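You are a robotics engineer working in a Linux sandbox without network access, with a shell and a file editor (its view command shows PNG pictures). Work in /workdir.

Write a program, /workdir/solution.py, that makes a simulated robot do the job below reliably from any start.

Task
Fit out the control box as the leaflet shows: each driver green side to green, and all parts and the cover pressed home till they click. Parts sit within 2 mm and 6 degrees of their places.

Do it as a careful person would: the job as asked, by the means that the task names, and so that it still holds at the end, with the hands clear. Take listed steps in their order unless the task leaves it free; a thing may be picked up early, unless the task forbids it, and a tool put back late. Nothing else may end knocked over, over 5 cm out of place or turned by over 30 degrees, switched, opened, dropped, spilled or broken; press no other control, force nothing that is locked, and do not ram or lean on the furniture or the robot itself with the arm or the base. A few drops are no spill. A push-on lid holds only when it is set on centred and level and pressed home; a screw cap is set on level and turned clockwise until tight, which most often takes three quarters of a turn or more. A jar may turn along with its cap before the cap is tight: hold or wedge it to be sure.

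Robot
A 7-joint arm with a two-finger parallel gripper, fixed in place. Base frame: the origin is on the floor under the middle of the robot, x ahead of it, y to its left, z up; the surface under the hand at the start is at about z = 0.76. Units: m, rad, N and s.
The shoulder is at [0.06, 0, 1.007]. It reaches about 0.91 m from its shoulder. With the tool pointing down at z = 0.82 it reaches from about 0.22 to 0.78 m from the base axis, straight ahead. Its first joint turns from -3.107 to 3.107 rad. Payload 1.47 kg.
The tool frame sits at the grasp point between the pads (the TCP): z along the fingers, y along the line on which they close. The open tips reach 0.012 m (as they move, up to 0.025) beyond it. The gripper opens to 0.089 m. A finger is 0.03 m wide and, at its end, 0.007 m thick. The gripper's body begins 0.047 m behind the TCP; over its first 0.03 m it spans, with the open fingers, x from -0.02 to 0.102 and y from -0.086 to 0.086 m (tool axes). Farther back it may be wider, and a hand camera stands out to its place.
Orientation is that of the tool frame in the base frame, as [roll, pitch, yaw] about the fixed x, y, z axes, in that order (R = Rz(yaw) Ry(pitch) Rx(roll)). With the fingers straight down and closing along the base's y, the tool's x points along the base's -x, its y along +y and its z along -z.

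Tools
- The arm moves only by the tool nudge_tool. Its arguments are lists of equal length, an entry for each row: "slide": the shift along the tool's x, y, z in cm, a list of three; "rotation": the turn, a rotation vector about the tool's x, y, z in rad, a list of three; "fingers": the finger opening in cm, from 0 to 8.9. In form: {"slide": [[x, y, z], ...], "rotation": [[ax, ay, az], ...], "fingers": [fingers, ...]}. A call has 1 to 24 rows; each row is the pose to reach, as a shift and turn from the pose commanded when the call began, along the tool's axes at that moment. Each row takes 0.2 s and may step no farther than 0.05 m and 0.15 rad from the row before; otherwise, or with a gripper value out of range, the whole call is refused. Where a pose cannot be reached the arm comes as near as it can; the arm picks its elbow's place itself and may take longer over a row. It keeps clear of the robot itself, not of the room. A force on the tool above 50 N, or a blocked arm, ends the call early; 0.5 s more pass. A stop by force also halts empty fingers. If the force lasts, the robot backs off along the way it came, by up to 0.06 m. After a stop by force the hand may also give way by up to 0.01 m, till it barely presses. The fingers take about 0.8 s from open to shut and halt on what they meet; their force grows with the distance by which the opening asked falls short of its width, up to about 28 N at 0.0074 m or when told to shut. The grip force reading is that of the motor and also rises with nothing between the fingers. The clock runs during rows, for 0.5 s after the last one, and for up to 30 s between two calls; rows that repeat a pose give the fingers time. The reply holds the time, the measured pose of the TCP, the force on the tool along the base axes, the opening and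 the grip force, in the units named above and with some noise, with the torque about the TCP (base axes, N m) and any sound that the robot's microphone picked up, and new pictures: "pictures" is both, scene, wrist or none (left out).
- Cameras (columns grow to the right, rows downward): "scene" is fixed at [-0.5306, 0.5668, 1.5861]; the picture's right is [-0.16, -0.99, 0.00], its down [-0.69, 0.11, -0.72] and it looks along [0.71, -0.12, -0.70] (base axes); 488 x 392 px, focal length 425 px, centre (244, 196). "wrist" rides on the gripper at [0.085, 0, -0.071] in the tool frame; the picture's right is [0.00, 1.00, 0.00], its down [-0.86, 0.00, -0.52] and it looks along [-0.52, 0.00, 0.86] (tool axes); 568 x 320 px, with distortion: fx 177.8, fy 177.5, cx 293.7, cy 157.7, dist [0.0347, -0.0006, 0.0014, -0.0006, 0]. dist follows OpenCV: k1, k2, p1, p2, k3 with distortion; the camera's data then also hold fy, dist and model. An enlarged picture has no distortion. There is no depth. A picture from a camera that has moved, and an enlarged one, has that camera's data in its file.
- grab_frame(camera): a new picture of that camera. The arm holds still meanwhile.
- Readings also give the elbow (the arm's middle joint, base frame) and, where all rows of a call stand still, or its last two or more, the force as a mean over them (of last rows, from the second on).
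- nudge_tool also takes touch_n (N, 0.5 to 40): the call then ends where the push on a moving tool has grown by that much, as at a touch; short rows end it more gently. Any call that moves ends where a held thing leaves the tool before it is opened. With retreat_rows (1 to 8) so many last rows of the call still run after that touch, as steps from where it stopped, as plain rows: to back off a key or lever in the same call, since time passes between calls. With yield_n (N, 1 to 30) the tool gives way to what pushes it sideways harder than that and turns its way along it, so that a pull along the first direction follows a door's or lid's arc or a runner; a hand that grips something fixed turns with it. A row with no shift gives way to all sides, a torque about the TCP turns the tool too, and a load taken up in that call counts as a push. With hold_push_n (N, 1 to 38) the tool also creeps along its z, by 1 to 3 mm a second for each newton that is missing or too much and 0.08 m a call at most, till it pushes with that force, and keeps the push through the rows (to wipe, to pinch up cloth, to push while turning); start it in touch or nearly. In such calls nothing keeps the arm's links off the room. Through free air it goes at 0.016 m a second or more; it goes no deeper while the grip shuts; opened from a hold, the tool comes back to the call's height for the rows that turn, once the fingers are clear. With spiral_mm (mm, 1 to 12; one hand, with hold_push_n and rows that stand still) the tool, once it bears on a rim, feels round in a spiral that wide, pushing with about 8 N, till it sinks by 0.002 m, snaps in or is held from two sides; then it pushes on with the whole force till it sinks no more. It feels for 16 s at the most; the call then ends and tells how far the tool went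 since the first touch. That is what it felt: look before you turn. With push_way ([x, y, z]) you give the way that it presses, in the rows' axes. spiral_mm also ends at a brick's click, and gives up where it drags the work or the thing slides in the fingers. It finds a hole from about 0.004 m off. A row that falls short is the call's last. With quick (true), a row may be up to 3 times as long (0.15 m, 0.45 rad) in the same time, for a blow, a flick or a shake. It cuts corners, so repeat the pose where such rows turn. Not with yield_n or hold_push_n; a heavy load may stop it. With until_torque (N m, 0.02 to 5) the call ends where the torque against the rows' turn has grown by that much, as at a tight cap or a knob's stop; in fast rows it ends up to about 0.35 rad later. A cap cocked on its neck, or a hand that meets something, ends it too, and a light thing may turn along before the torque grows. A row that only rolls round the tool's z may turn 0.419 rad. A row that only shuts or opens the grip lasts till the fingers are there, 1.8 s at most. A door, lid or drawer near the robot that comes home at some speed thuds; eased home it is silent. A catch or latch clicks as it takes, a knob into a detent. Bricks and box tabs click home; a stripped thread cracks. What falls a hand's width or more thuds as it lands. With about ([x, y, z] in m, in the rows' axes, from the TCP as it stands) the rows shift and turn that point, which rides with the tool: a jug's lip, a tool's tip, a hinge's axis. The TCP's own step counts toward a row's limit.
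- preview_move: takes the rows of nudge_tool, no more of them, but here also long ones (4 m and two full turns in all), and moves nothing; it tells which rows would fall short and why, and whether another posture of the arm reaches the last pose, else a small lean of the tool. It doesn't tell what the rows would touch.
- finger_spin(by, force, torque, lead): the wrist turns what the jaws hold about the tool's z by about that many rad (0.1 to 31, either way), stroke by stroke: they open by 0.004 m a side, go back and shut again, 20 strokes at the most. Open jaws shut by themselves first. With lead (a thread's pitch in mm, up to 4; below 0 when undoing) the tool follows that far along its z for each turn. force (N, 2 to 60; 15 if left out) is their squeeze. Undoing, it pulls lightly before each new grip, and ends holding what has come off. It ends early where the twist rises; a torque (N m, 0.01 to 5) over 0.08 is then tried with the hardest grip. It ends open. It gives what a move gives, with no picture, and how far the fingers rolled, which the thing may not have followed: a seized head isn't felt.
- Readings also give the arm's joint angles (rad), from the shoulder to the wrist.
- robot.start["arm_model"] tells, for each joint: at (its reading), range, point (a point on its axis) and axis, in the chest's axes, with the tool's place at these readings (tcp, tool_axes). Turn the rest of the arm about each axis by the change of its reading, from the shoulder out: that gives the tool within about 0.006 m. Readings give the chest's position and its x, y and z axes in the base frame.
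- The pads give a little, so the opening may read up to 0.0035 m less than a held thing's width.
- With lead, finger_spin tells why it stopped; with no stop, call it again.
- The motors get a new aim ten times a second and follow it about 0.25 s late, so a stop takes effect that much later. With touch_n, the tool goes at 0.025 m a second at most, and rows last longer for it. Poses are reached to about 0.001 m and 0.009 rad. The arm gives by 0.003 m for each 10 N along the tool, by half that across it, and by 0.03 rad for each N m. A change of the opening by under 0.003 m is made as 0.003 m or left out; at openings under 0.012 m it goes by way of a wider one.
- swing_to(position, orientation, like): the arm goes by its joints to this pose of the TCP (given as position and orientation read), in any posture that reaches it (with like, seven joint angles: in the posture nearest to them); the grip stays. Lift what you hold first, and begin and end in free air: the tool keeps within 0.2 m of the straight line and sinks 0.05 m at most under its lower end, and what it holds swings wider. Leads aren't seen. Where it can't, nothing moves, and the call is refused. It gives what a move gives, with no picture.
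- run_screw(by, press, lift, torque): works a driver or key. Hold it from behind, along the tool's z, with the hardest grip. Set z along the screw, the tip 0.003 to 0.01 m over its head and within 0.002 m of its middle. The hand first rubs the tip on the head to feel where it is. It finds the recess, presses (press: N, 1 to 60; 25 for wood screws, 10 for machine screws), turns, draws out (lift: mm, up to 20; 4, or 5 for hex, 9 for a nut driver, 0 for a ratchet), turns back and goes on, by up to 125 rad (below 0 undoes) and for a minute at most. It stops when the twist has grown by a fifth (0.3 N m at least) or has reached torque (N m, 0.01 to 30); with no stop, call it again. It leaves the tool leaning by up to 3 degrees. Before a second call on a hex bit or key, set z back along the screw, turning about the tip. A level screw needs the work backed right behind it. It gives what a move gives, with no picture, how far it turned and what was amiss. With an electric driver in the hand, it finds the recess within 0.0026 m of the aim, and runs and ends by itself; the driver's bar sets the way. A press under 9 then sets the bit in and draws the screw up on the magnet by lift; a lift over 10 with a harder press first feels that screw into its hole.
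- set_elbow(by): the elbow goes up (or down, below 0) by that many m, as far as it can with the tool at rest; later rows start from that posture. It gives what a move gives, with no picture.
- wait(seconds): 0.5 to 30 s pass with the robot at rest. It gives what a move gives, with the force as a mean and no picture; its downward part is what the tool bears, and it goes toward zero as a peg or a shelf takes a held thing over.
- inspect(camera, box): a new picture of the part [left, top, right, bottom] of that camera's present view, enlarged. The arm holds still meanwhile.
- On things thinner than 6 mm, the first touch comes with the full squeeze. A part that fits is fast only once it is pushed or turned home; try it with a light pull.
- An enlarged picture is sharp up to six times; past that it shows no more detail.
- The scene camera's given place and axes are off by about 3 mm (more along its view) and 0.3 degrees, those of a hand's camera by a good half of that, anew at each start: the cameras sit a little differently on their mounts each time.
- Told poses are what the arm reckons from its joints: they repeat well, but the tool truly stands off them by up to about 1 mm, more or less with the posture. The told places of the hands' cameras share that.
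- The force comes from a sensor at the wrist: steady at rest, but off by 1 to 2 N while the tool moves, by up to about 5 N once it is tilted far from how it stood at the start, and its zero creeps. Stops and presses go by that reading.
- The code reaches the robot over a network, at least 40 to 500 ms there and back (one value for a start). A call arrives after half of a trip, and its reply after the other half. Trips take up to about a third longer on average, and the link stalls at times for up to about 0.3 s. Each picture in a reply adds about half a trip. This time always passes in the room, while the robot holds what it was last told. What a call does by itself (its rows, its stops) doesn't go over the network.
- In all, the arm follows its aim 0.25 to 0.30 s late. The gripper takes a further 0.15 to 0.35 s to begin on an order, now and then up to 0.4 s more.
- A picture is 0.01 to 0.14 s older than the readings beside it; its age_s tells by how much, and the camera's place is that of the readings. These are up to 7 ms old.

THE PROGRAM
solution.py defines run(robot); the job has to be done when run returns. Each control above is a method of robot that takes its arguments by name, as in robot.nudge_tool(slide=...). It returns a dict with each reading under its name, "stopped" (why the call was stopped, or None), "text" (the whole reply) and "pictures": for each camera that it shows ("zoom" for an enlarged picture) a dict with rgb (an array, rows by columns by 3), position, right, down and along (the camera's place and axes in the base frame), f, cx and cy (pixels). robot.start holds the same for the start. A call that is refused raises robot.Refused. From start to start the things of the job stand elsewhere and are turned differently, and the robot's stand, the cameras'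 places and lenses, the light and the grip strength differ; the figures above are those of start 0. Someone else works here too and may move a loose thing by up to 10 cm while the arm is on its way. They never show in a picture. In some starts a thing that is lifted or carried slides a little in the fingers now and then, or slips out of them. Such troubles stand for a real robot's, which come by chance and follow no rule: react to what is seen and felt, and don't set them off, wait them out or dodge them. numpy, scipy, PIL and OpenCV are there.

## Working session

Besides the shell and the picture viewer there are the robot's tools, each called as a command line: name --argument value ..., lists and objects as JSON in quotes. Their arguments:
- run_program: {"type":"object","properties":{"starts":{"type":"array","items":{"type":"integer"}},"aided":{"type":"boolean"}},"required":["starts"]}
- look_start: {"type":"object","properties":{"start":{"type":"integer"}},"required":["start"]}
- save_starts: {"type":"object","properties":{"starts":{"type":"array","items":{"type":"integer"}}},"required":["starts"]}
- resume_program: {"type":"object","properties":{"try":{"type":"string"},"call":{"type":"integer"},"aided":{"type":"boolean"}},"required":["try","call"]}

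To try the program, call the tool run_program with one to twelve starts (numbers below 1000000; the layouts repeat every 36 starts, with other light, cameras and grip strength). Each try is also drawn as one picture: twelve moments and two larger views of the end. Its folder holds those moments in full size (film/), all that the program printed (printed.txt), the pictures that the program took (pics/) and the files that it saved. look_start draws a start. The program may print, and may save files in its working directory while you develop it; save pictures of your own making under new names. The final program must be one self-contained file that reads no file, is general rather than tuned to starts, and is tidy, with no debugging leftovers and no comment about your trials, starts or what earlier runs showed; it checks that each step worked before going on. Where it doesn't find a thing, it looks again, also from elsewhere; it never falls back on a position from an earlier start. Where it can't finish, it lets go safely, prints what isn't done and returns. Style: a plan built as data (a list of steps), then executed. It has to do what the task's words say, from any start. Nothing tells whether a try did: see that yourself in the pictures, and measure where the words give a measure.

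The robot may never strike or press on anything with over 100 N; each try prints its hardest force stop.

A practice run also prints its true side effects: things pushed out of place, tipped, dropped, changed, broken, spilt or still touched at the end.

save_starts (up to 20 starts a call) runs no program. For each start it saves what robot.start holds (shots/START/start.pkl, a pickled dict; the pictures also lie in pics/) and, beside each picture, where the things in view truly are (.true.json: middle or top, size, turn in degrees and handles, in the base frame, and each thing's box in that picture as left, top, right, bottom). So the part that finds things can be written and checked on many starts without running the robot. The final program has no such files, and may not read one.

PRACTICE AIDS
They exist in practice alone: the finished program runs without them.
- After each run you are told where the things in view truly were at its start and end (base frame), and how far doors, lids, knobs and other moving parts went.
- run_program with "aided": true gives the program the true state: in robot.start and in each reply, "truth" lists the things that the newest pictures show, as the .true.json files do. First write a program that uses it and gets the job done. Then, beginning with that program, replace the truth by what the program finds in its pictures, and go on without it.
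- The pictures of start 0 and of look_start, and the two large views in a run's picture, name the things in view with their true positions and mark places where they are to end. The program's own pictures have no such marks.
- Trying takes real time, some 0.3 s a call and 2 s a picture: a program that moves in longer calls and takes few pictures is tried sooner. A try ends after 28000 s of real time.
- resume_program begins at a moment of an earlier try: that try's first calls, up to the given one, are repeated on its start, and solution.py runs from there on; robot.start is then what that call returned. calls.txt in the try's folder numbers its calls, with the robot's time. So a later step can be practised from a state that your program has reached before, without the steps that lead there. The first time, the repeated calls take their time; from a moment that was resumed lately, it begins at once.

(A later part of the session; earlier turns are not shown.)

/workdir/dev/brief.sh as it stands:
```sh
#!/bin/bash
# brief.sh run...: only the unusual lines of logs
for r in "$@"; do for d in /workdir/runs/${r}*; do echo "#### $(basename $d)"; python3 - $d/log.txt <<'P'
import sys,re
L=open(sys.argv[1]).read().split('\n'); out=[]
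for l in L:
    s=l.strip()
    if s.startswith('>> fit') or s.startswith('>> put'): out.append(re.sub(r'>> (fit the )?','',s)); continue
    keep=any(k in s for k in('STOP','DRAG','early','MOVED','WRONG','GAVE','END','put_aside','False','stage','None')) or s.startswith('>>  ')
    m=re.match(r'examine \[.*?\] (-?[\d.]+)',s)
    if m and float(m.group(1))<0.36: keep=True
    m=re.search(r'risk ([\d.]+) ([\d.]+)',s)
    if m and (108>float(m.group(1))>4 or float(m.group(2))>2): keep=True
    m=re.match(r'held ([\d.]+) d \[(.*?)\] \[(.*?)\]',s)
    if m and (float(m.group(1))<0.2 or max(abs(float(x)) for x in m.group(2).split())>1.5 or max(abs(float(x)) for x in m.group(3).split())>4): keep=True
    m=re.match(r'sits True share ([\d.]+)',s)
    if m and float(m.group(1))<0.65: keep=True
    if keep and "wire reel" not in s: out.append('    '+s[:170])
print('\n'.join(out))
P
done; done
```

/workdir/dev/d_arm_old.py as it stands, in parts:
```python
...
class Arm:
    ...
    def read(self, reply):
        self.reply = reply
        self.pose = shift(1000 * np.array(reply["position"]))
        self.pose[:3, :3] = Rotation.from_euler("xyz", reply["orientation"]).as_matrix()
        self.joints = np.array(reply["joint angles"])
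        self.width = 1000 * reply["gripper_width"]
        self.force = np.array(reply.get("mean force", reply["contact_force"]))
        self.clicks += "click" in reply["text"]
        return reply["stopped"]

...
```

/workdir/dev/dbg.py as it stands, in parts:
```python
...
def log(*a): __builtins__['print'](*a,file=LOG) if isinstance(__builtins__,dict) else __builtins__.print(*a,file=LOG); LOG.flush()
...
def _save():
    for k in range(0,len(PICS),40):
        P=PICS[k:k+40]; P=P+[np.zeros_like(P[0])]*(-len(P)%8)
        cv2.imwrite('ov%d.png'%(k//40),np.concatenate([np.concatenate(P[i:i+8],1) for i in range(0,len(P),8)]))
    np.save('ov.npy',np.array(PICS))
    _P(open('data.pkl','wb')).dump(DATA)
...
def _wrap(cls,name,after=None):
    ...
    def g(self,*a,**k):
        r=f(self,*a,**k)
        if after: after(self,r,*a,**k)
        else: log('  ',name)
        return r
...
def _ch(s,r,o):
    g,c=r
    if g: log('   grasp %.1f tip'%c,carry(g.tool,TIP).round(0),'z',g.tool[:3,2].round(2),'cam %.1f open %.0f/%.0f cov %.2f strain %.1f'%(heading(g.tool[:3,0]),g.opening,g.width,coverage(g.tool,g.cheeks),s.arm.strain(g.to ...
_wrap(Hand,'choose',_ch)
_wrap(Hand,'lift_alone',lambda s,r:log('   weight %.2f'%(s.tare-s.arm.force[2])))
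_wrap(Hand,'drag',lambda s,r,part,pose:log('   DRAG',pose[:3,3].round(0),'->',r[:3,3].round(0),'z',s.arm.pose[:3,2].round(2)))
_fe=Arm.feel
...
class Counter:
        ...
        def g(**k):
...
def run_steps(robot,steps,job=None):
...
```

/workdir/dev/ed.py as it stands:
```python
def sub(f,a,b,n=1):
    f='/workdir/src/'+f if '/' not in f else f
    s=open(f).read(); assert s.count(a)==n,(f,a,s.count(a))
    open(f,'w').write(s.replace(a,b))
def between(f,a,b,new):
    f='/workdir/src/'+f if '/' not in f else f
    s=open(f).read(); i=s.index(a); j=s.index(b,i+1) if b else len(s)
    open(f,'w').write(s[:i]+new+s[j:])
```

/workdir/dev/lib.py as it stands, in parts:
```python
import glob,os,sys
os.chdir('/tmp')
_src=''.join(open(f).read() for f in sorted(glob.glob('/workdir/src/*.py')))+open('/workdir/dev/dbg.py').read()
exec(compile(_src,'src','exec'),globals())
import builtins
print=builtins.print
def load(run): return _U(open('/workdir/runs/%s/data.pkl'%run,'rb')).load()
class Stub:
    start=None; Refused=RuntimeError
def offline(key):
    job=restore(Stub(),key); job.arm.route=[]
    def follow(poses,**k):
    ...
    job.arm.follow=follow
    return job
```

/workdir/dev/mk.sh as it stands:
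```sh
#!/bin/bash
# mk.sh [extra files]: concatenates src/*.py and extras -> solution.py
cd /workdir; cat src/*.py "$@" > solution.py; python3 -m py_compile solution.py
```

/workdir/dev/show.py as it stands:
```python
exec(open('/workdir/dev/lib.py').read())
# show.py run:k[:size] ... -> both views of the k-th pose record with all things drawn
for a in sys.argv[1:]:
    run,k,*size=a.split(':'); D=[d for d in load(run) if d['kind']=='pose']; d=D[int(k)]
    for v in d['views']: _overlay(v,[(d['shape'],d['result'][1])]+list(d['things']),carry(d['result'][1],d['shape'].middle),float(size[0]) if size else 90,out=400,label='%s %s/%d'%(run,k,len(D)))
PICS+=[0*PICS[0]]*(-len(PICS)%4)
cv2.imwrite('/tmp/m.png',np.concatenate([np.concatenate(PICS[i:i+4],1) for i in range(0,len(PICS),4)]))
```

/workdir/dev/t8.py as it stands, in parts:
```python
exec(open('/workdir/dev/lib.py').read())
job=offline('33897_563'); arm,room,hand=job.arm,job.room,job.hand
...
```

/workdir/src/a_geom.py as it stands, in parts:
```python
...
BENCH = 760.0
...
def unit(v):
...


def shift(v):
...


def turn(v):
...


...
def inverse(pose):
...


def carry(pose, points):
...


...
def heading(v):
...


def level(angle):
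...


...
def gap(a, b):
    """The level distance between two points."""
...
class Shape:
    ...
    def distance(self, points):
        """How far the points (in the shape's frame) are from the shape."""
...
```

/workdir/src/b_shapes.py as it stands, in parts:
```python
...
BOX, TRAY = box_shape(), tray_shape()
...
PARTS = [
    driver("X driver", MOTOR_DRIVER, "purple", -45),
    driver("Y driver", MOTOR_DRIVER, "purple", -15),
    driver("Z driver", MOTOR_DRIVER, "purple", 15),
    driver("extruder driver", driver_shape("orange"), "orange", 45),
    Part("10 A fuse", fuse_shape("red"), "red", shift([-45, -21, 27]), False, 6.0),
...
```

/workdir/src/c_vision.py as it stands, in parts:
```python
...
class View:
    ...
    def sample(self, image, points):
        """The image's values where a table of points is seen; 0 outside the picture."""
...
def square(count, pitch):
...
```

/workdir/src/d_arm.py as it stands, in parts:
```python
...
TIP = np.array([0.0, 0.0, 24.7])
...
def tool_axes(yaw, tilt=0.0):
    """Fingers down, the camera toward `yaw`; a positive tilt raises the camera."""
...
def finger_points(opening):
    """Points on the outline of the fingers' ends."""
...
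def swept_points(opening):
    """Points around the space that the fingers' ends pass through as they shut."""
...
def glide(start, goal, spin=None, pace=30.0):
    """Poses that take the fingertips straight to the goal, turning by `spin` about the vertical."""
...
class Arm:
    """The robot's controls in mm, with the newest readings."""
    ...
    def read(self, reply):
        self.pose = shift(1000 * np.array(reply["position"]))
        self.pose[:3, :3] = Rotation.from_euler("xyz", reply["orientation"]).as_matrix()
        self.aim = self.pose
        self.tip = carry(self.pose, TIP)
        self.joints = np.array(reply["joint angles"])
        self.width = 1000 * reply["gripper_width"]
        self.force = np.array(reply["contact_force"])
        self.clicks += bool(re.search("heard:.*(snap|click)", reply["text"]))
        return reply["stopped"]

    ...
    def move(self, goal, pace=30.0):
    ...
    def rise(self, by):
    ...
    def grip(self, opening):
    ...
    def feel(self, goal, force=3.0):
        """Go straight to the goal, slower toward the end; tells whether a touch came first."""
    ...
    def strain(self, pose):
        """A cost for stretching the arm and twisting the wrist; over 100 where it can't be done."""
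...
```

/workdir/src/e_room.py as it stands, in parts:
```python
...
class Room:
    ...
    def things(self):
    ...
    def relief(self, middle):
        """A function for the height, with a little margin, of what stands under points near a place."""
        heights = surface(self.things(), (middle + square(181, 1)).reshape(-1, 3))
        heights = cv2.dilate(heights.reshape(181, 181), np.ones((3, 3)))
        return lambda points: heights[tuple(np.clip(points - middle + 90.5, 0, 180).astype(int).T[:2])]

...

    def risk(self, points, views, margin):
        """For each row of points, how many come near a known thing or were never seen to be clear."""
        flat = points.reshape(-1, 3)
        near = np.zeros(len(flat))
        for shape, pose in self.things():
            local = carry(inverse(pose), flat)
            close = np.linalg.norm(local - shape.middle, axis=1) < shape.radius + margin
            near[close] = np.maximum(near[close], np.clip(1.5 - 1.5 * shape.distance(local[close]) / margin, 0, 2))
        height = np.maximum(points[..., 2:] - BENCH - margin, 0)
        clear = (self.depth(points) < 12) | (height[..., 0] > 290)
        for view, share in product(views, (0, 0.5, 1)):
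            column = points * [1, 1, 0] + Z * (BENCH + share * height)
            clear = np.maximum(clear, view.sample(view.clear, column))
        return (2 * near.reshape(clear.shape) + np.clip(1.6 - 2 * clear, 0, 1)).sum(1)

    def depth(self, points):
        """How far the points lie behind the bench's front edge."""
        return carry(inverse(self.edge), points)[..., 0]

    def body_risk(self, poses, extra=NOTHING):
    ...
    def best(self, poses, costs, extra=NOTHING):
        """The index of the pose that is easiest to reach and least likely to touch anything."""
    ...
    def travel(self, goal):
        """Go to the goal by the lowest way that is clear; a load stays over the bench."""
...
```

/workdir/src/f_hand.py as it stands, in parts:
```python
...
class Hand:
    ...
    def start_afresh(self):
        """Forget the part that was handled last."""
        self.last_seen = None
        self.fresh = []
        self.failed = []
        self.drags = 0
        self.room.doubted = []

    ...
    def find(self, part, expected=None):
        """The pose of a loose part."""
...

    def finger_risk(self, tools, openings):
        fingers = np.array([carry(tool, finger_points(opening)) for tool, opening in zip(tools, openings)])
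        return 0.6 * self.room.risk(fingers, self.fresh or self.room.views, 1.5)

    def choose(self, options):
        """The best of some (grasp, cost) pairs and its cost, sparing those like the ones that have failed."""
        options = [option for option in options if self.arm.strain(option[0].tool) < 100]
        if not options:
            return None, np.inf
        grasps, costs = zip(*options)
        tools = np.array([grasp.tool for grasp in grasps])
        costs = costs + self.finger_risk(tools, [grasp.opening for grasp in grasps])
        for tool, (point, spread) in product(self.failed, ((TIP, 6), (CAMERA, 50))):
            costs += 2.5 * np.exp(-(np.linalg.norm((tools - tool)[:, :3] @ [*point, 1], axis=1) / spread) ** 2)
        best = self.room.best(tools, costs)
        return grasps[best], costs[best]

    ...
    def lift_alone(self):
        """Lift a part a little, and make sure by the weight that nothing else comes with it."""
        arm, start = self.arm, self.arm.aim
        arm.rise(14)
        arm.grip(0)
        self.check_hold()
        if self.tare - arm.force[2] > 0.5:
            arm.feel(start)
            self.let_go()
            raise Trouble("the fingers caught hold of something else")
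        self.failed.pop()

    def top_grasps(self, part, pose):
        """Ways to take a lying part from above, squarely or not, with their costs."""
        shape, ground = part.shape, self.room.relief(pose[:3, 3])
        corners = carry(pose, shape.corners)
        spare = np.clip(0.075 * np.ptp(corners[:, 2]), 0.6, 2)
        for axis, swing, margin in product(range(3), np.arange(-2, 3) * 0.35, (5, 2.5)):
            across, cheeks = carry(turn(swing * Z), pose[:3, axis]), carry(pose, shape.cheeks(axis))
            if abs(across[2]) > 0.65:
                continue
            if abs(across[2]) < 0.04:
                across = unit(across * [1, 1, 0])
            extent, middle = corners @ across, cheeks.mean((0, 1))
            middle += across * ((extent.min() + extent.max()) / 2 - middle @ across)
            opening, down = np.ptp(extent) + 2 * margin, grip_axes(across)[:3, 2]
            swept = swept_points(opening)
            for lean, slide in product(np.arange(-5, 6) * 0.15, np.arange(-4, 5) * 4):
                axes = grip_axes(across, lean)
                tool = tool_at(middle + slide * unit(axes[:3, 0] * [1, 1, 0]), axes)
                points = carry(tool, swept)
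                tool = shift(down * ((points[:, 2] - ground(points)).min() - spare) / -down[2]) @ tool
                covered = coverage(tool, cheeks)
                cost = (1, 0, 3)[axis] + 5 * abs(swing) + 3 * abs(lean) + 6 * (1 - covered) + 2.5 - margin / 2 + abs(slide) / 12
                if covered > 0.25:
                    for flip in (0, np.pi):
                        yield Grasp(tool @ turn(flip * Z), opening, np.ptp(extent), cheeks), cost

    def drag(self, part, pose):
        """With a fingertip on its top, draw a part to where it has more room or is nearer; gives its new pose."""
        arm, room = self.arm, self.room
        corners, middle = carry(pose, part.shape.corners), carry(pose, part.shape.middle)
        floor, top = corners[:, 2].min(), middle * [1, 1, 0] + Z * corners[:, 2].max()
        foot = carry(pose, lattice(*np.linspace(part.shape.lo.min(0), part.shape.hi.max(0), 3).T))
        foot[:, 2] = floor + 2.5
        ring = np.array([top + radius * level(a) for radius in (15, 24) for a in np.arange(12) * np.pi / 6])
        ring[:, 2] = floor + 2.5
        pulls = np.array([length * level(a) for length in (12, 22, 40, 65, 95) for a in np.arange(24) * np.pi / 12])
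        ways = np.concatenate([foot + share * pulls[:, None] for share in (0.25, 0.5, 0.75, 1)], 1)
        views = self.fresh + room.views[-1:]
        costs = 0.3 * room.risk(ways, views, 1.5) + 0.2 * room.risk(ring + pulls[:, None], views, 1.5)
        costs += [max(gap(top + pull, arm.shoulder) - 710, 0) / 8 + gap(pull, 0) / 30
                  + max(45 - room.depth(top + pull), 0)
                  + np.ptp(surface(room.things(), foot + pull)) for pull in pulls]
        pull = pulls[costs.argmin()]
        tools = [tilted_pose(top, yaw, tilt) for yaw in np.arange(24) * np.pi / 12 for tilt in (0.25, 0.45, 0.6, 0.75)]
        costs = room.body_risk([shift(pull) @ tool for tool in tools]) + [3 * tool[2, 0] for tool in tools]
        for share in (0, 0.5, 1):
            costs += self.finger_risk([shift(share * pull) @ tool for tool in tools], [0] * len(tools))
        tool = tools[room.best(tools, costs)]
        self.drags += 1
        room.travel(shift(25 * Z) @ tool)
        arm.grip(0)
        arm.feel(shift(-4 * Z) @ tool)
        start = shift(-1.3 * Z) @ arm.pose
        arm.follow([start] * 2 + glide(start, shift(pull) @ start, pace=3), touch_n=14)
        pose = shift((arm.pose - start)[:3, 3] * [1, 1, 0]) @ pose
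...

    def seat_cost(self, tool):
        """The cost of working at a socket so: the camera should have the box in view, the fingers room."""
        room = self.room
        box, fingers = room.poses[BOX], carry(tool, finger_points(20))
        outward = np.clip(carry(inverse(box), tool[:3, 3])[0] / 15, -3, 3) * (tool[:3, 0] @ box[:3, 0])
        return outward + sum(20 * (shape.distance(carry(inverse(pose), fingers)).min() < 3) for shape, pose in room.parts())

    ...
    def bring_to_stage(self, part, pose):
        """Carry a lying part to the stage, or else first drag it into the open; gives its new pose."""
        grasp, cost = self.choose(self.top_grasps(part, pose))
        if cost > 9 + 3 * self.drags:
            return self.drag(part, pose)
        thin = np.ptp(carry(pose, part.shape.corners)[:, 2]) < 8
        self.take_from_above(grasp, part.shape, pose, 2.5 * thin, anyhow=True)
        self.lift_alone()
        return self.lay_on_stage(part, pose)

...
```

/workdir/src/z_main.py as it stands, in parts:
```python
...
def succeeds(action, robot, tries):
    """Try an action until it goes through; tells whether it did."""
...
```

```bash
cd /workdir; cat runs/023_start*/log.txt | cut -c1-260
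```

```text
>> look the bench over [t=0 call 0]
   survey
stage [654. 180. 760.] head -0.75 edge [592.   0. 760.] cover [ 717. -225.  760.] box [749. -22. 760.] mount [-0.3  2.1 -0.9]
>> END cpu 2 [t=32 call 23]
clock: 33.5
position: [0.7292, 0.0053, 0.8885]
orientation: [-3.14, 0.0, -0.925]
contact_force: [0.1, -0.2, 0.0]
mean force: [0.24, -0.13, 0.02]
moment: [0.03, 0.01, 0.01]
gripper_width: 0.0317
grip_force: 0.0
joint angles: [-0.155, 0.803, 0.274, 1.124, -0.206, 1.241, 1.03]
elbow: [0.305, -0.0241, 1.1738]
joints allow a turn about the tool's z of: [2.269, -4.363]
chest position: [0.0001, 0.0001, 1.007]
chest axes: [[1.0, 0.0, 0.0], [0.0, 1.0, 0.0], [0.0, 0.0, 1.0]] ['stopped', 'text', 'clock', 'position', 'orientation', 'contact_force', 'mean force', 'moment', 'gripper_width', 'grip_force', 'joint angles', 'elbow', "joints allow a turn about the tool's z of"
  examine [ 872. -124.  768.] 0.65 [ 872. -132.  762.] tilt 86 head 73 err 1.3,-1 pic 0
   DRAG [ 872. -132.  762.] -> [ 778. -133.  762.] z [ 0.65  0.17 -0.74]
  examine [ 779. -129.  762.] 0.80 [ 776. -132.  762.] tilt 86 head 73 err 0.9,-1 pic 1
   grasp 8.6 tip [ 780. -134.  763.] z [ 0.06 -0.14 -0.99] cam -1.2 open 34/24 cov 0.34 strain 1.8 risk 0.0 0.0
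   gripped w 22.4 held [-3.6  4.  24.6]
   weight 0.00
  examine [652. 182. 763.] 0.84 [654. 180. 762.] tilt 86 head 137 err 1.2,-1 pic 2
  examine [844. 104. 768.] 0.53 [834.  98. 768.] tilt 90 head 30 err 1.0,0 pic 3
   grasp 4.4 tip [848. 106. 768.] z [ 0.38  0.22 -0.9 ] cam 0.5 open 32/22 cov 0.55 strain 0.0 risk 0.0 0.0
   gripped w 22.4 held [-15.2  -0.1  17.2]
   weight 0.20
  examine [647. 142. 768.] 0.65 [654. 135. 767.] tilt 90 head 137 err 1.5,-0 pic 4
>>   the fingers have no room [t=148 call 84]
   grasp 0.0 tip [776. -12. 782.] z [-0.  0. -1.] cam 1.4 open 34/25 cov 0.50 strain 2.5 risk 0.0 0.0
   gripped w 24.9 held [-15.  -25.1  47.6]
     STOP stopped in row 3: the held thing left the tool; the commanded pose is  [] tip [776. -12. 796.] F [-0.1 -0.2  0.2] w 0.0
>>   stopped in row 3: the held thing left the tool [t=163 call 90]
>> look the bench over [t=0 call 0]
   survey
stage [ 506. -400.  760.] head 0.30 edge [444.   0. 760.] cover [ 569. -179.  760.] box [610.  24. 760.] mount [ 0.5  1.8 -0.9]
>> END cpu 2 [t=30 call 23]
clock: 32.4
position: [0.5909, 0.0525, 0.8891]
orientation: [3.138, -0.003, -0.859]
contact_force: [-0.5, 0.0, 0.1]
mean force: [-0.43, 0.09, 0.17]
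moment: [0.0, -0.07, 0.0]
gripper_width: 0.0324
grip_force: 0.1
joint angles: [-0.066, 0.295, 0.182, 1.901, -0.07, 0.951, 1.007]
elbow: [0.1951, 0.0012, 1.272]
joints allow a turn about the tool's z of: [2.094, -4.712]
chest position: [-0.0, -0.0002, 1.0069]
chest axes: [[1.0, 0.0, 0.0], [0.0, 1.0, 0.0], [0.0, 0.0, 1.0]] ['stopped', 'text', 'clock', 'position', 'orientation', 'contact_force', 'mean force', 'moment', 'gripper_width', 'grip_force', 'joint angles', 'elbow', "joints allow a turn about the tool's z of"
  examine [593. 211. 773.] 0.62 [593. 216. 767.] tilt 86 head -109 err 0.6,-1 pic 0
   grasp 15.2 tip [587. 204. 768.] z [-0.09 -0.12 -0.99] cam 0.9 open 32/22 cov 0.43 strain 0.0 risk 14.9 0.0
   DRAG [593. 216. 767.] -> [582. 216. 767.] z [ 0.22  0.13 -0.97]
  examine [581. 213. 767.] 0.55 [592. 215. 767.] tilt 86 head -108 err 1.0,-1 pic 1
   grasp 14.5 tip [583. 200. 770.] z [-0.18 -0.23 -0.96] cam 0.9 open 32/22 cov 0.28 strain 0.0 risk 10.8 0.0
   DRAG [592. 215. 767.] -> [581. 216. 767.] z [ 0.21  0.12 -0.97]
  examine [580. 213. 767.] 0.53 [592. 215. 767.] tilt 86 head -107 err 0.8,-1 pic 2
   grasp 8.3 tip [586. 208. 768.] z [ 0.  0. -1.] cam 0.6 open 34/24 cov 0.25 strain 0.0 risk 0.0 0.0
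   gripped w 23.8 held [ 8.3 -4.  23.5]
   weight 0.20
  examine [ 504. -402.  762.] 0.85 [ 506. -401.  762.] tilt 86 head -164 err 0.8,-1 pic 3
   grasp 4.1 tip [620. 262. 767.] z [-0.  0. -1.] cam 1.6 open 34/25 cov 0.50 strain 0.1 risk 6.9 0.0
   gripped w 25.4 held [-22.1 -27.6  31.6]
weight 1.0 [ 0.   0.3 -1.1]
   grasp 0.0 tip [582.  16. 782.] z [-0. -0. -1.] cam 1.3 open 34/25 cov 0.50 strain 0.1 risk 0.0 0.0
   gripped w 25.0 held [15.3 25.  46.5]
weight 8.3 [-0.9  0.2 -8.3]
```

```bash
cd /workdir; cat > dev/t9.py <<'E'
exec(open('/workdir/dev/lib.py').read())
D=[d for d in load('023_start2') if d['kind']=='pose']
rows=[]
for d in D[:3]:
    rows.append(np.concatenate([np.concatenate([v.rgb[...,::-1],np.repeat(v.clear[...,None],3,2)],1)[:,:] for v in d['views']],1))
    print([ (p[:3,3].round(1),np.degrees(heading(p[:3,0])).round(1)) for s,p in d['things'] if s is TRAY],[t['centre'] for t in d['truth'] if 'anti' in t['name']])
cv2.imwrite('/tmp/m.png',cv2.resize(np.concatenate(rows)*255,None,fx=.7,fy=.7))
E
python3 dev/t9.py
```

```text
[(array([592.3, 239.8, 760. ]), np.float64(-89.9))] [[0.592, 0.24, 0.766]]
[(array([592.5, 239.1, 760. ]), np.float64(-90.2))] [[0.592, 0.24, 0.766]]
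[(array([592.2, 239.2, 760. ]), np.float64(-90.2))] [[0.592, 0.24, 0.766]][ WARN:0@0.386] global loadsave.cpp:1063 imwrite_ Unsupported depth image for selected encoder is fallbacked to CV_8U.
```

View /tmp/m.png

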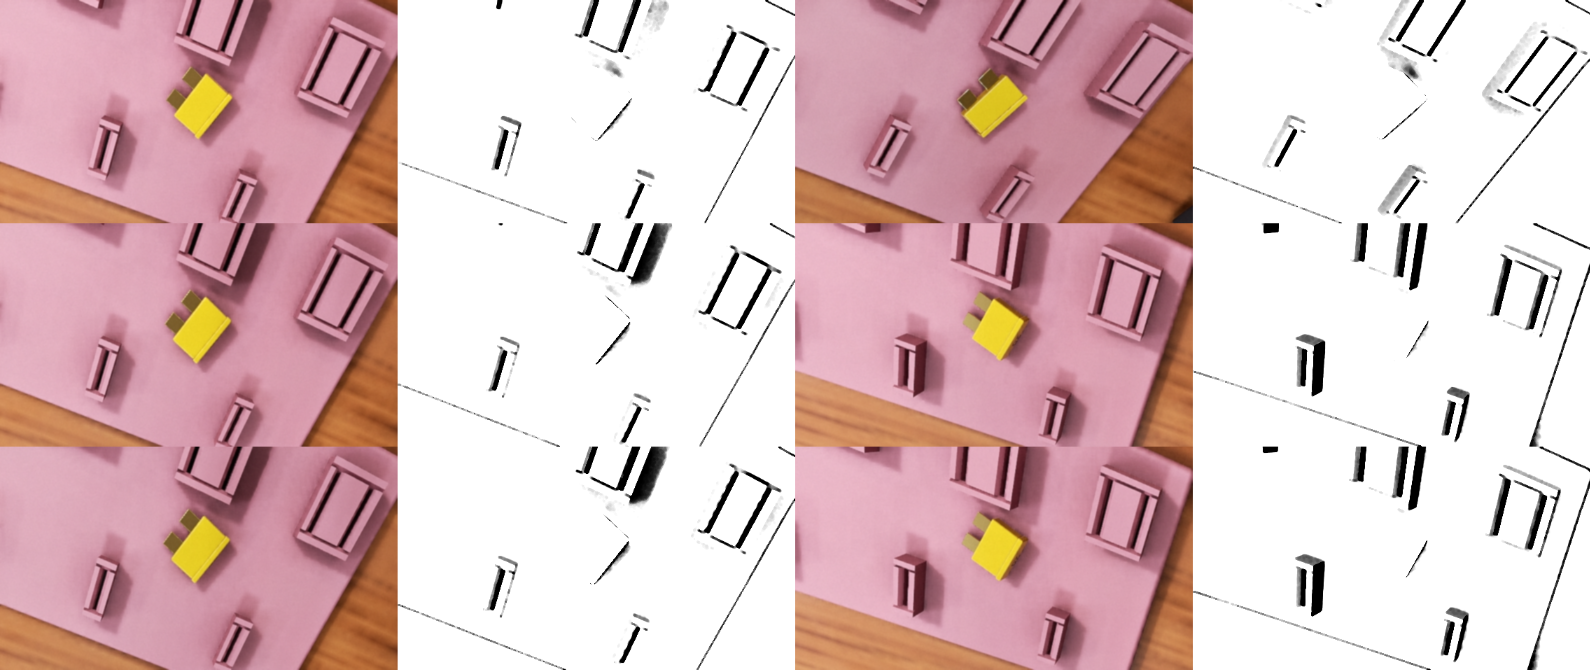

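```bash
cd /workdir; python3 - <<'E'
exec(open('/workdir/dev/ed.py').read())
between('e_room.py','    def risk(self, points, views, margin):','    def depth','''    def doubt(self, points, views, margin):
        """For each row of points, how many were never seen to be clear."""
        height = np.maximum(points[..., 2:] - BENCH - margin, 0)
        clear = (self.depth(points) < 12) | (height[..., 0] > 290)
        for view, share in product(views, (0, 0.5, 1)):
            column = points * [1, 1, 0] + Z * (BENCH + share * height)
            clear = np.maximum(clear, view.sample(view.clear, column))
        return np.clip(1.6 - 2 * clear, 0, 1).sum(1)

    def risk(self, points, views, margin):
        """For each row of points, how many are in doubt or come near a known thing."""
        flat = points.reshape(-1, 3)
        near = np.zeros(len(flat))
        for shape, pose in self.things():
            local = carry(inverse(pose), flat)
            close = np.linalg.norm(local - shape.middle, axis=1) < shape.radius + margin
            near[close] = np.maximum(near[close], np.clip(1.5 - 1.5 * shape.distance(local[close]) / margin, 0, 2))
        return 2 * near.reshape(points.shape[:2]).sum(1) + self.doubt(points, views, margin)

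''')
between('f_hand.py','    def finger_risk(self','    def choose(','''    def finger_risk(self, tools, openings, margin=0.0):
        """For each pose, how likely the fingers are to come down on something."""
        fingers = np.array([carry(tool, finger_points(opening)) for tool, opening in zip(tools, openings)])
        ground = self.room.relief(fingers.mean((0, 1)))(fingers)
        return 2 * (fingers[..., 2] < ground + margin).sum(1) + 0.6 * self.room.doubt(fingers, self.fresh or self.room.views, 1.5)

''')
sub('e_room.py','heights[tuple(np.clip(points - middle + 90.5, 0, 180).astype(int).T[:2])]','heights[tuple(np.clip(points - middle + 90.5, 0, 180).astype(int).T[:2])].T')
sub('f_hand.py','[0] * len(tools))','[0] * len(tools), 3)')
sub('f_hand.py','(0.25, 0.45, 0.6, 0.75)]','(0.3, 0.45, 0.6, 0.75)]')
sub('d_arm.py','self.force = np.array(reply["contact_force"])','self.force = np.array(reply.get("mean force", reply["contact_force"]))')
sub('f_hand.py','arm.force[2] > 0.5:','arm.force[2] > 0.6:')
sub('/workdir/dev/dbg.py',"s.room.risk(carry(g.tool,finger_points(g.opening))[None],s.fresh or s.room.views,1.5)[0]","s.finger_risk([g.tool],[g.opening])[0]")
E
cat > dev/e11.py <<'E'
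def run(robot):
    job=run_steps(robot,[0]); arm,room,hand=job.arm,job.room,job.hand
    f=Arm.follow
    def fo(self,poses,**k):
        r=f(self,poses,**k)
        if k.get('touch_n'): log('      follow',k,r,'corner',carry(self.pose,TIP-15*X).round(1),self.force)
        return r
    Arm.follow=fo
    try:
        for part in ([PARTS[5],PARTS[0],PARTS[6]] if room.edge[0,3]<470 else [PARTS[4],PARTS[3]]):
            CUR[0]=part.colour
            def act():
                pose=hand.find(part); hand.choose(hand.top_grasps(part,pose))
                pose=hand.find(part,hand.drag(part,pose)); hand.choose(hand.top_grasps(part,pose))
            succeeds(act,robot,1); hand.start_afresh()
    finally: _save()
E
bash dev/mk.sh dev/dbg.py dev/e11.py
```

```text
(no output)
```

run_program --starts '[2,3]' --aided true

```text
start 2: the program ran to its end; ended at 133 s after 84 calls; force stops 0; side effects: none; picture: runs/024_start2/film.png
truly, at the start (base frame, m): control box middle [0.611, 0.025, 0.774], turned 75.0 degrees; motor driver middle [0.477, 0.246, 0.767], turned -27.0 degrees; motor driver middle [0.659, 0.267, 0.767], turned -96.0 degrees; motor driver middle [0.69, 0.193, 0.767], turned -14.0 degrees; extruder driver middle [0.509, 0.32, 0.767], turned 17.0 degrees; ten-amp fuse middle [0.529, 0.136, 0.762], turned -22.0 degrees; twenty-amp fuse middle [0.592, 0.213, 0.767], turned 71.0 degrees; bed relay middle [0.477, 0.068, 0.768], turned -152.0 degrees; fan cover middle [0.567, -0.178, 0.789], turned 102.0 degrees
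truly, at the end (base frame, m): control box middle [0.611, 0.025, 0.774], turned 75.0 degrees; motor driver middle [0.478, 0.247, 0.767], turned -27.0 degrees; motor driver middle [0.659, 0.267, 0.767], turned -96.0 degrees; motor driver middle [0.69, 0.193, 0.767], turned -14.0 degrees; extruder driver middle [0.509, 0.32, 0.767], turned 17.0 degrees; ten-amp fuse middle [0.529, 0.136, 0.762], turned -22.0 degrees; twenty-amp fuse middle [0.592, 0.213, 0.767], turned 71.0 degrees; bed relay middle [0.477, 0.128, 0.768], turned -156.0 degrees; fan cover middle [0.567, -0.178, 0.789], turned 102.0 degrees; antistatic holder middle [0.592, 0.24, 0.766], turned -90.0 degrees; flux brush middle [0.715, 0.04, 0.769], turned -90.0 degrees; lithium cell middle [0.748, 0.119, 0.769], turned -85.0 degrees; test cradle clamp middle [0.8, 0.007, 0.847], turned to 105.0 degrees (shut 0.0, open 105.0); driver board middle [0.755, 0.24, 0.764], turned -82.0 degrees; lithium cell middle [0.811, 0.109, 0.769], turned -85.0 degrees; test cradle middle [0.805, -0.06, 0.776], turned -90.0 degrees
truly, parts that move: test cradle clamp turns from 0 (shut) to 105 (open) degrees: 105 at the start, 105 to 105 on the way, 105 at the end; soldering station power switch turns from -12 (shut) to 12 (open) degrees: -12 at the start, -12 to -12 on the way, -12 at the end; soldering station heat dial turns from 0 (shut) to 180 (open) degrees: 0 at the start, 0 to 0 on the way, 0 at the end

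start 3: the program ran to its end; ended at 107 s after 61 calls; force stops 0; side effects: none; picture: runs/024_start3/film.png
truly, at the start (base frame, m): control box middle [0.672, 0.05, 0.774], turned 178.0 degrees; motor driver middle [0.557, 0.244, 0.767], turned -48.0 degrees; motor driver middle [0.691, 0.317, 0.771], turned 35.0 degrees; motor driver middle [0.736, 0.246, 0.767], turned -122.0 degrees; extruder driver middle [0.771, -0.071, 0.767], turned 107.0 degrees; ten-amp fuse middle [0.688, 0.28, 0.767], turned 48.0 degrees; twenty-amp fuse middle [0.52, -0.004, 0.762], turned 128.0 degrees; bed relay middle [0.558, 0.099, 0.768], turned -37.0 degrees; fan cover middle [0.613, -0.121, 0.789], turned -163.0 degrees; antistatic holder middle [0.643, 0.236, 0.766], turned -86.0 degrees; flux brush middle [0.765, 0.04, 0.769], turned -90.0 degrees; lithium cell middle [0.798, 0.119, 0.769], turned -85.0 degrees; test cradle clamp middle [0.85, 0.007, 0.847], turned to 105.0 degrees (shut 0.0, open 105.0); driver board middle [0.805, 0.24, 0.764], turned -82.0 degrees
truly, at the end (base frame, m): control box middle [0.672, 0.05, 0.774], turned 178.0 degrees; motor driver middle [0.557, 0.244, 0.767], turned -48.0 degrees; motor driver middle [0.691, 0.317, 0.771], turned 35.0 degrees; motor driver middle [0.736, 0.246, 0.767], turned -122.0 degrees; extruder driver middle [0.771, -0.071, 0.767], turned 107.0 degrees; ten-amp fuse middle [0.692, 0.281, 0.766], turned 8.0 degrees; twenty-amp fuse middle [0.52, -0.004, 0.762], turned 128.0 degrees; bed relay middle [0.558, 0.099, 0.768], turned -37.0 degrees; fan cover middle [0.613, -0.121, 0.789], turned -163.0 degrees; sensor board middle [0.785, -0.21, 0.764], turned -85.0 degrees; test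 cradle middle [0.855, -0.06, 0.776], turned -90.0 degrees; flux brush middle [0.765, 0.04, 0.769], turned -90.0 degrees; test cradle clamp middle [0.85, 0.007, 0.847], turned to 105.0 degrees (shut 0.0, open 105.0); blinker board middle [0.85, -0.23, 0.764], turned -102.0 degrees; red test lead middle [0.911, -0.121, 0.775]; tweezers middle [0.77, -0.335, 0.763], turned -2.0 degrees
truly, parts that move: test cradle clamp turns from 0 (shut) to 105 (open) degrees: 105 at the start, 105 to 105 on the way, 105 at the end; soldering station heat dial turns from 0 (shut) to 180 (open) degrees: 0 at the start, 0 to 0 on the way, 0 at the end
```

```bash
cd /workdir; cat runs/024_start*/log.txt | cut -c1-200
```

```text
>> look the bench over [t=0 call 0]
   survey
stage [ 506. -400.  760.] head 0.30 edge [444.   0. 760.] cover [ 569. -179.  760.] box [610.  24. 760.] mount [ 0.5  2.  -1. ]
>> END cpu 2 [t=30 call 23]
  examine [593. 211. 773.] 0.62 [593. 215. 767.] tilt 86 head -109 err 0.8,-1 pic 0
   grasp 5.0 tip [586. 203. 766.] z [ 0.  0. -1.] cam 0.9 open 32/22 cov 0.57 strain 0.0 risk 0.0 0.0
      follow {'touch_n': 3.0} True corner [592.5 212.3 768.6] [-0.1  0.   0.6]
      follow {'touch_n': 14} False corner [581.8 212.1 768.6] [1.7  0.31 2.89]
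   DRAG [593. 215. 767.] -> [582. 215. 767.] z [ 0.15  0.25 -0.96]
  examine [581. 212. 767.] 0.55 [593. 216. 767.] tilt 86 head -109 err 0.6,-1 pic 1
   grasp 7.9 tip [584. 206. 766.] z [ 0.  0. -1.] cam 0.5 open 34/24 cov 0.37 strain 0.0 risk 0.0 0.0
  examine [478. 242. 768.] 0.46 [472. 248. 769.] tilt 102 head -27 err 0.9,0 pic 2
   grasp 0.4 tip [474. 247. 761.] z [ 0.  0. -1.] cam -0.5 open 30/20 cov 0.93 strain 0.1 risk 0.0 0.0
      follow {'touch_n': 3.0} True corner [477.4 244.8 774.3] [0.2 0.1 0.3]
      follow {'touch_n': 14} False corner [489.2 244.5 772.9] [-0.16  0.08 -0.04]
   DRAG [472. 248. 769.] -> [484. 248. 769.] z [ 0.3  -0.   -0.95]
  examine [489. 245. 767.] 0.43 [473. 248. 769.] tilt 102 head -27 err 1.3,0 pic 3
   grasp 0.4 tip [475. 247. 761.] z [ 0.  0. -1.] cam -0.5 open 30/20 cov 0.94 strain 0.1 risk 0.0 0.0
  examine [478.  68. 768.] 0.44 [468.  63. 768.] tilt 93 head 28 err 1.2,3 pic 4
   grasp 1.0 tip [479.  68. 761.] z [ 0.  0. -1.] cam 0.5 open 33/23 cov 0.83 strain 0.0 risk 0.0 0.0
      follow {'touch_n': 3.0} False corner [477.   66.4 771.4] [0.08 0.07 0.3 ]
      follow {'touch_n': 14} False corner [488.7  66.4 769.9] [-0.21  0.09 -0.2 ]
   DRAG [468.  63. 768.] -> [480.  63. 768.] z [ 0.14  0.25 -0.96]
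  examine [489.  67. 767.] 0.00   pic 4
  examine [478. 128. 768.] 0.49 [467. 123. 767.] tilt 90 head 23 err 1.6,0 pic 5
   grasp 1.0 tip [479. 128. 761.] z [ 0.  0. -1.] cam 0.4 open 32/22 cov 0.83 strain 0.0 risk 0.0 0.0
>> look the bench over [t=0 call 0]
   survey
stage [ 554. -420.  760.] head 0.30 edge [492.   0. 760.] cover [ 613. -122.  760.] box [672.  50. 760.] mount [ 0.6 -0.9  2.1]
>> END cpu 2 [t=34 call 23]
  examine [686. 276. 773.] 0.41 [691. 282. 767.] tilt 86 head -133 err 0.6,-1 pic 0
   grasp 10.0 tip [692. 284. 774.] z [ 0.38  0.42 -0.83] cam -2.3 open 24/19 cov 0.25 strain 0.6 risk 1.8 0.0
      follow {'touch_n': 3.0} True corner [688.1 279.6 769.2] [-0.4  0.3  0.7]
      follow {'touch_n': 14} False corner [710.6 279.6 767.3] [-0.04  0.05  0.12]
   DRAG [691. 282. 767.] -> [713. 282. 767.] z [-0.18  0.66 -0.73]
  examine [711. 280. 767.] 0.34 [694. 283. 764.] tilt 67 head -128 err 0.6,-0 pic 1
  examine [772. -66. 768.] 0.39 [772. -77. 768.] tilt 102 head 107 err 0.7,0 pic 2
   grasp 6.9 tip [764. -74. 766.] z [ 0.06 -0.2  -0.98] cam -2.8 open 33/23 cov 0.47 strain 1.0 risk 0.0 1.0
      follow {'touch_n': 3.0} True corner [771.  -71.7 775.2] [0.3 0.1 1.3]
      follow {'touch_n': 14} False corner [765.1 -61.4 773.5] [-0.23  0.01  0.05]
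   DRAG [772. -77. 768.] -> [766. -66. 768.] z [ 0.66  0.17 -0.73]
  examine [765. -61. 767.] 0.39 [772. -77. 768.] tilt 102 head 107 err 0.3,0 pic 3
   grasp 6.9 tip [765. -73. 766.] z [ 0.06 -0.2  -0.98] cam -2.8 open 33/23 cov 0.46 strain 1.0 risk 0.0 1.0
```

```bash
cd /workdir; python3 dev/show.py 024_start3:0 024_start3:1 024_start3:2 022_start4:0
```

```text
(no output)
```

View /tmp/m.png

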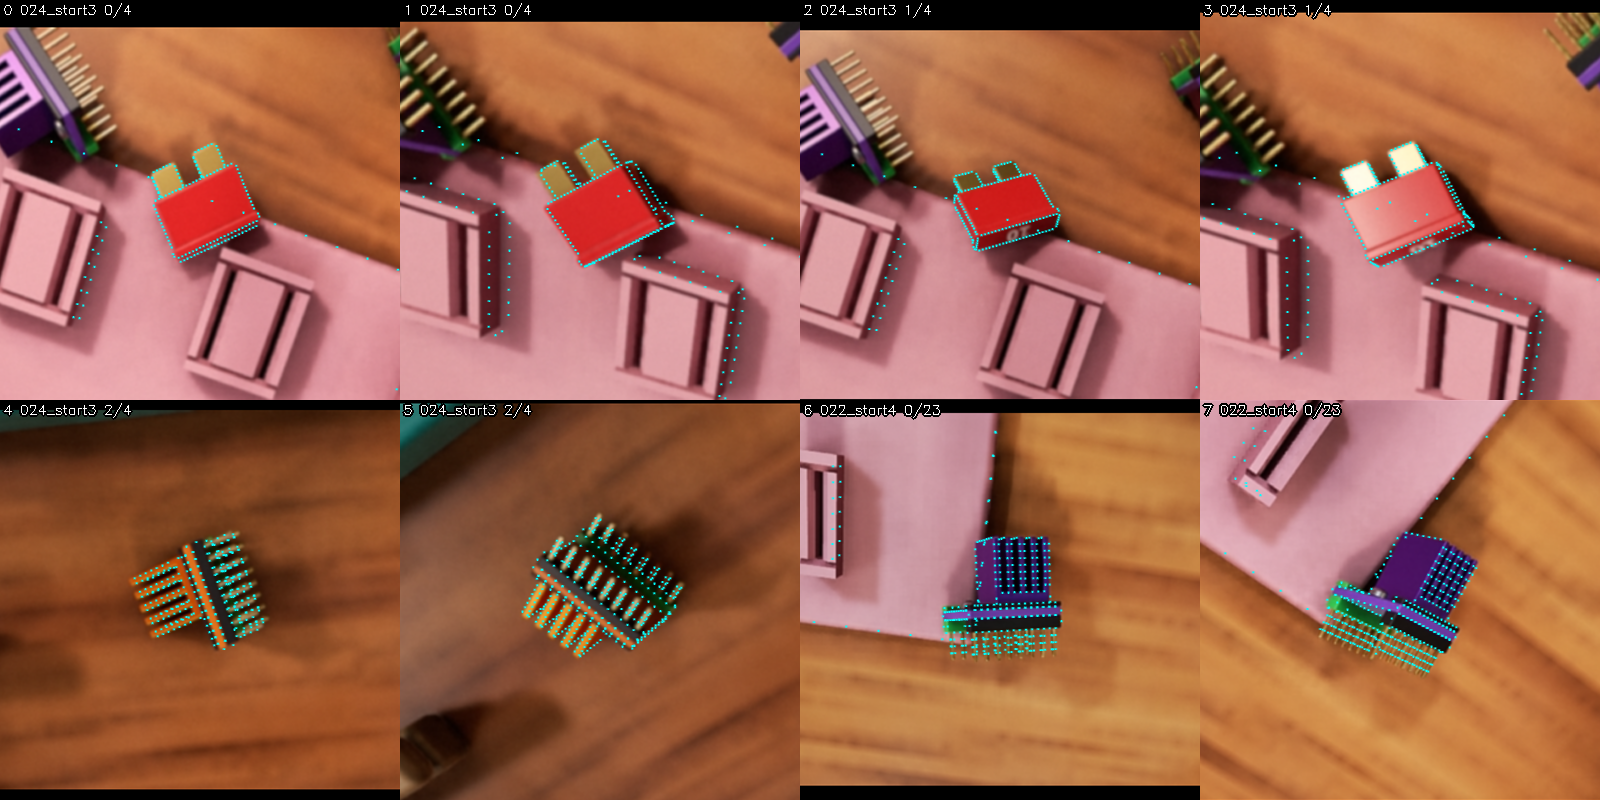

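```bash
cd /workdir; python3 - <<'E'
exec(open('/workdir/dev/ed.py').read())
sub('e_room.py','square(181, 1)','square(241, 1)'); sub('e_room.py','reshape(181, 181)','reshape(241, 241)'); sub('e_room.py','middle + 90.5, 0, 180)','middle + 120.5, 0, 240)')
between('f_hand.py','    def drag(self, part, pose):','    def seat_cost','''    def pushes(self, body, ground):
        """The best few shifts, with their costs, that take some points to where there is room and reach."""
        room, middle = self.room, body.mean(0)
        pushes = np.array([length * level(a) for length in (15, 30, 55, 85) for a in np.arange(24) * np.pi / 12])
        ways = np.concatenate([body + share * pushes[:, None] for share in (0.25, 0.5, 0.75, 1)], 1)
        ends = middle + pushes
        around = ends[:, None] + [radius * level(a) for radius in (8, 16, 24) for a in np.arange(12) * np.pi / 6]
        views = self.fresh + room.views[-1:]
        costs = (40 * (ways[..., 2] + 1.5 < ground(ways)).mean(1) + 40 * room.doubt(ways, views, 1.5) / ways.shape[1]
                 + 12 * (np.abs(ground(around) - ground(ends)[:, None]) > 1).mean(1) + 0.2 * room.doubt(around, views, 1.5)
                 + np.maximum(45 - room.depth(ends), 0) + np.linalg.norm(pushes, axis=1) / 30
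                 + [max(gap(end, self.arm.shoulder) - 710, 0) / 10 for end in ends])
        return [(pushes[k], costs[k]) for k in costs.argsort()[:40]]

    def shoves(self, part, pose):
        """Ways to push a part along with the fingertips, as (cost, tool, opening, push)."""
        corners, ground = carry(pose, part.shape.corners), self.room.relief(pose[:3, 3])
        body = carry(pose, part.shape.edge_points[::len(part.shape.edge_points) // 40])
        stances = [(np.pi, 0), (np.pi, 0.3), (np.pi, 0.5), (np.pi, 0.75), (0, 0), (0, -0.3), *product((1.57, -1.57), (0, 0.4))]
        for (push, cost), (spin, tilt), opening in product(self.pushes(body, ground), stances, (0, 9)):
            course = turn(heading(push) * Z)
            points, thing = carry(tool_axes(spin, tilt), swept_points(opening)), corners @ course[:3, :3]
            low = points[points[:, 2] < points[:, 2].min() + np.ptp(thing[:, 2]) + 1]
            rear = thing[thing[:, 0] < thing[:, 0].mean(), 2].max()
            for aside in (0, 4, -4):
                place = [thing[:, 0].min() - 2.5 - low[:, 0].max(), thing[:, 1].mean() + aside - low[:, 1].mean(), 0]
                way = np.concatenate([carry(course, points + place) + share * push for share in np.linspace(0, 1, 6)])
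                place[2] = (ground(way) - way[:, 2]).max() + 0.8
                overlap = rear - place[2] - points[:, 2].min()
                if overlap > 1.5:
                    yield (cost + 8 / overlap + 2 * abs(tilt) + abs(aside) / 3 + (opening == 0) * gap(push, 0) / 40,
                           course @ shift(place) @ tool_axes(spin, tilt), opening, push + 2.5 * unit(push))

    def shove(self, part, pose):
        """Push a part that is hard to grip into the open, or nearer; gives the pose that it should have then."""
        arm, room = self.arm, self.room
        self.shoved += 1
        options = [option for option in self.shoves(part, pose) if arm.strain(option[1]) < 100]
        if not options:
            return pose
        costs, tools, openings, pushes = zip(*options)
        costs = costs + self.finger_risk(tools, openings) + room.body_risk([shift(p) @ t for p, t in zip(pushes, tools)])
        _, tool, opening, push = options[room.best(tools, costs)]
        room.travel(shift(32 * Z) @ tool)
        arm.grip(opening)
        if arm.feel(tool):
            arm.rise(0.5)
        start = arm.aim
        arm.follow(glide(start, shift(push) @ start, pace=4), touch_n=4)
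        pose = shift((arm.pose - start)[:3, 3] - 2.5 * unit(push)) @ pose
        self.last_seen = carry(pose, part.shape.middle)
        arm.move(shift(-3 * unit(push)) @ arm.aim)
        arm.rise(30)
        arm.grip(32)
        return pose

''')
sub('f_hand.py','self.drags = 0','self.shoved = 0')
sub('f_hand.py','''        if cost > 9 + 3 * self.drags:
            return self.drag(part, pose)''','''        if cost > 9 + 3 * self.shoved:
            return self.shove(part, pose)''')
sub('f_hand.py','first drag it into','first shove it into')
sub('f_hand.py','''                cost = (1, 0, 3)[axis] + 5 * abs(swing) + 3 * abs(lean) + 6 * (1 - covered) + 2.5 - margin / 2 + abs(slide) / 12
                if covered > 0.25:
''','''                cost = ((1, 0, 3)[axis] + 5 * abs(swing) + 3 * abs(lean) + 2.5 - margin / 2 + abs(slide) / 12
                        + np.interp(covered, (0.15, 0.35, 1), (9, 4, 0)))
                if covered > 0.15:
''')
sub('/workdir/dev/dbg.py',"_wrap(Hand,'drag',lambda s,r,part,pose:log('   DRAG'","_wrap(Hand,'shove',lambda s,r,part,pose:log('   SHOVE'")
E
sed -i "s/'DRAG'/'SHOVE'/" dev/brief.sh; sed -i 's/hand.drag/hand.shove/; s/if room.edge\[0,3\]<470 else \[PARTS\[4\],PARTS\[3\]\]/if room.edge[0,3]<470 else [PARTS[4],PARTS[3],PARTS[6]]/' dev/e11.py
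bash dev/mk.sh dev/dbg.py dev/e11.py; cat > dev/t10.py <<'E'
exec(open('/workdir/dev/lib.py').read())
job=offline('81245_358'); arm,room,hand=job.arm,job.room,job.hand
d=[d for d in load('024_start2') if d['kind']=='pose'][0]; hand.fresh=d['views']; pose=d['result'][1]
t=time.time(); print(hand.choose(hand.top_grasps(PARTS[5],pose))[1],time.time()-t)
t=time.time(); o=sorted(hand.shoves(PARTS[5],pose),key=lambda o:o[0]); print(len(o),time.time()-t)
for c,tool,op,push in o[:6]: print(round(c,1),carry(tool,TIP),tool[:3,2],op,push)
print(hand.shove(PARTS[5],pose)[:3,3],time.time()-t)
E
python3 dev/t10.py
```

```text
8.031324166025332 1.410386323928833
557 0.983464241027832
4.1 [592.36 183.01 765.8 ] [ 0.  0. -1.] 9 [ 0.  17.5  0. ]
4.1 [592.36 183.01 765.8 ] [ 0.  0. -1.] 9 [ 0.  17.5  0. ]
4.2 [592.36 240.47 765.8 ] [ 0.  0. -1.] 9 [ -0.  -17.5   0. ]
4.2 [592.36 240.47 765.8 ] [ 0.  0. -1.] 9 [ -0.  -17.5   0. ]
4.3 [592.36 183.01 765.8 ] [ 0.  0. -1.] 9 [ 0.  32.5  0. ]
4.3 [592.36 183.01 765.8 ] [ 0.  0. -1.] 9 [ 0.  32.5  0. ]Traceback (most recent call last):
  File "/workdir/dev/t10.py", line 7, in <module>
    print(hand.shove(PARTS[5],pose)[:3,3],time.time()-t)
          ~~~~~~~~~~^^^^^^^^^^^^^^^
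  File "src", line 1734, in g
  File "src", line 1266, in shove
AttributeError: 'Hand' object has no attribute 'shoved'. Did you mean: 'shove'?
```

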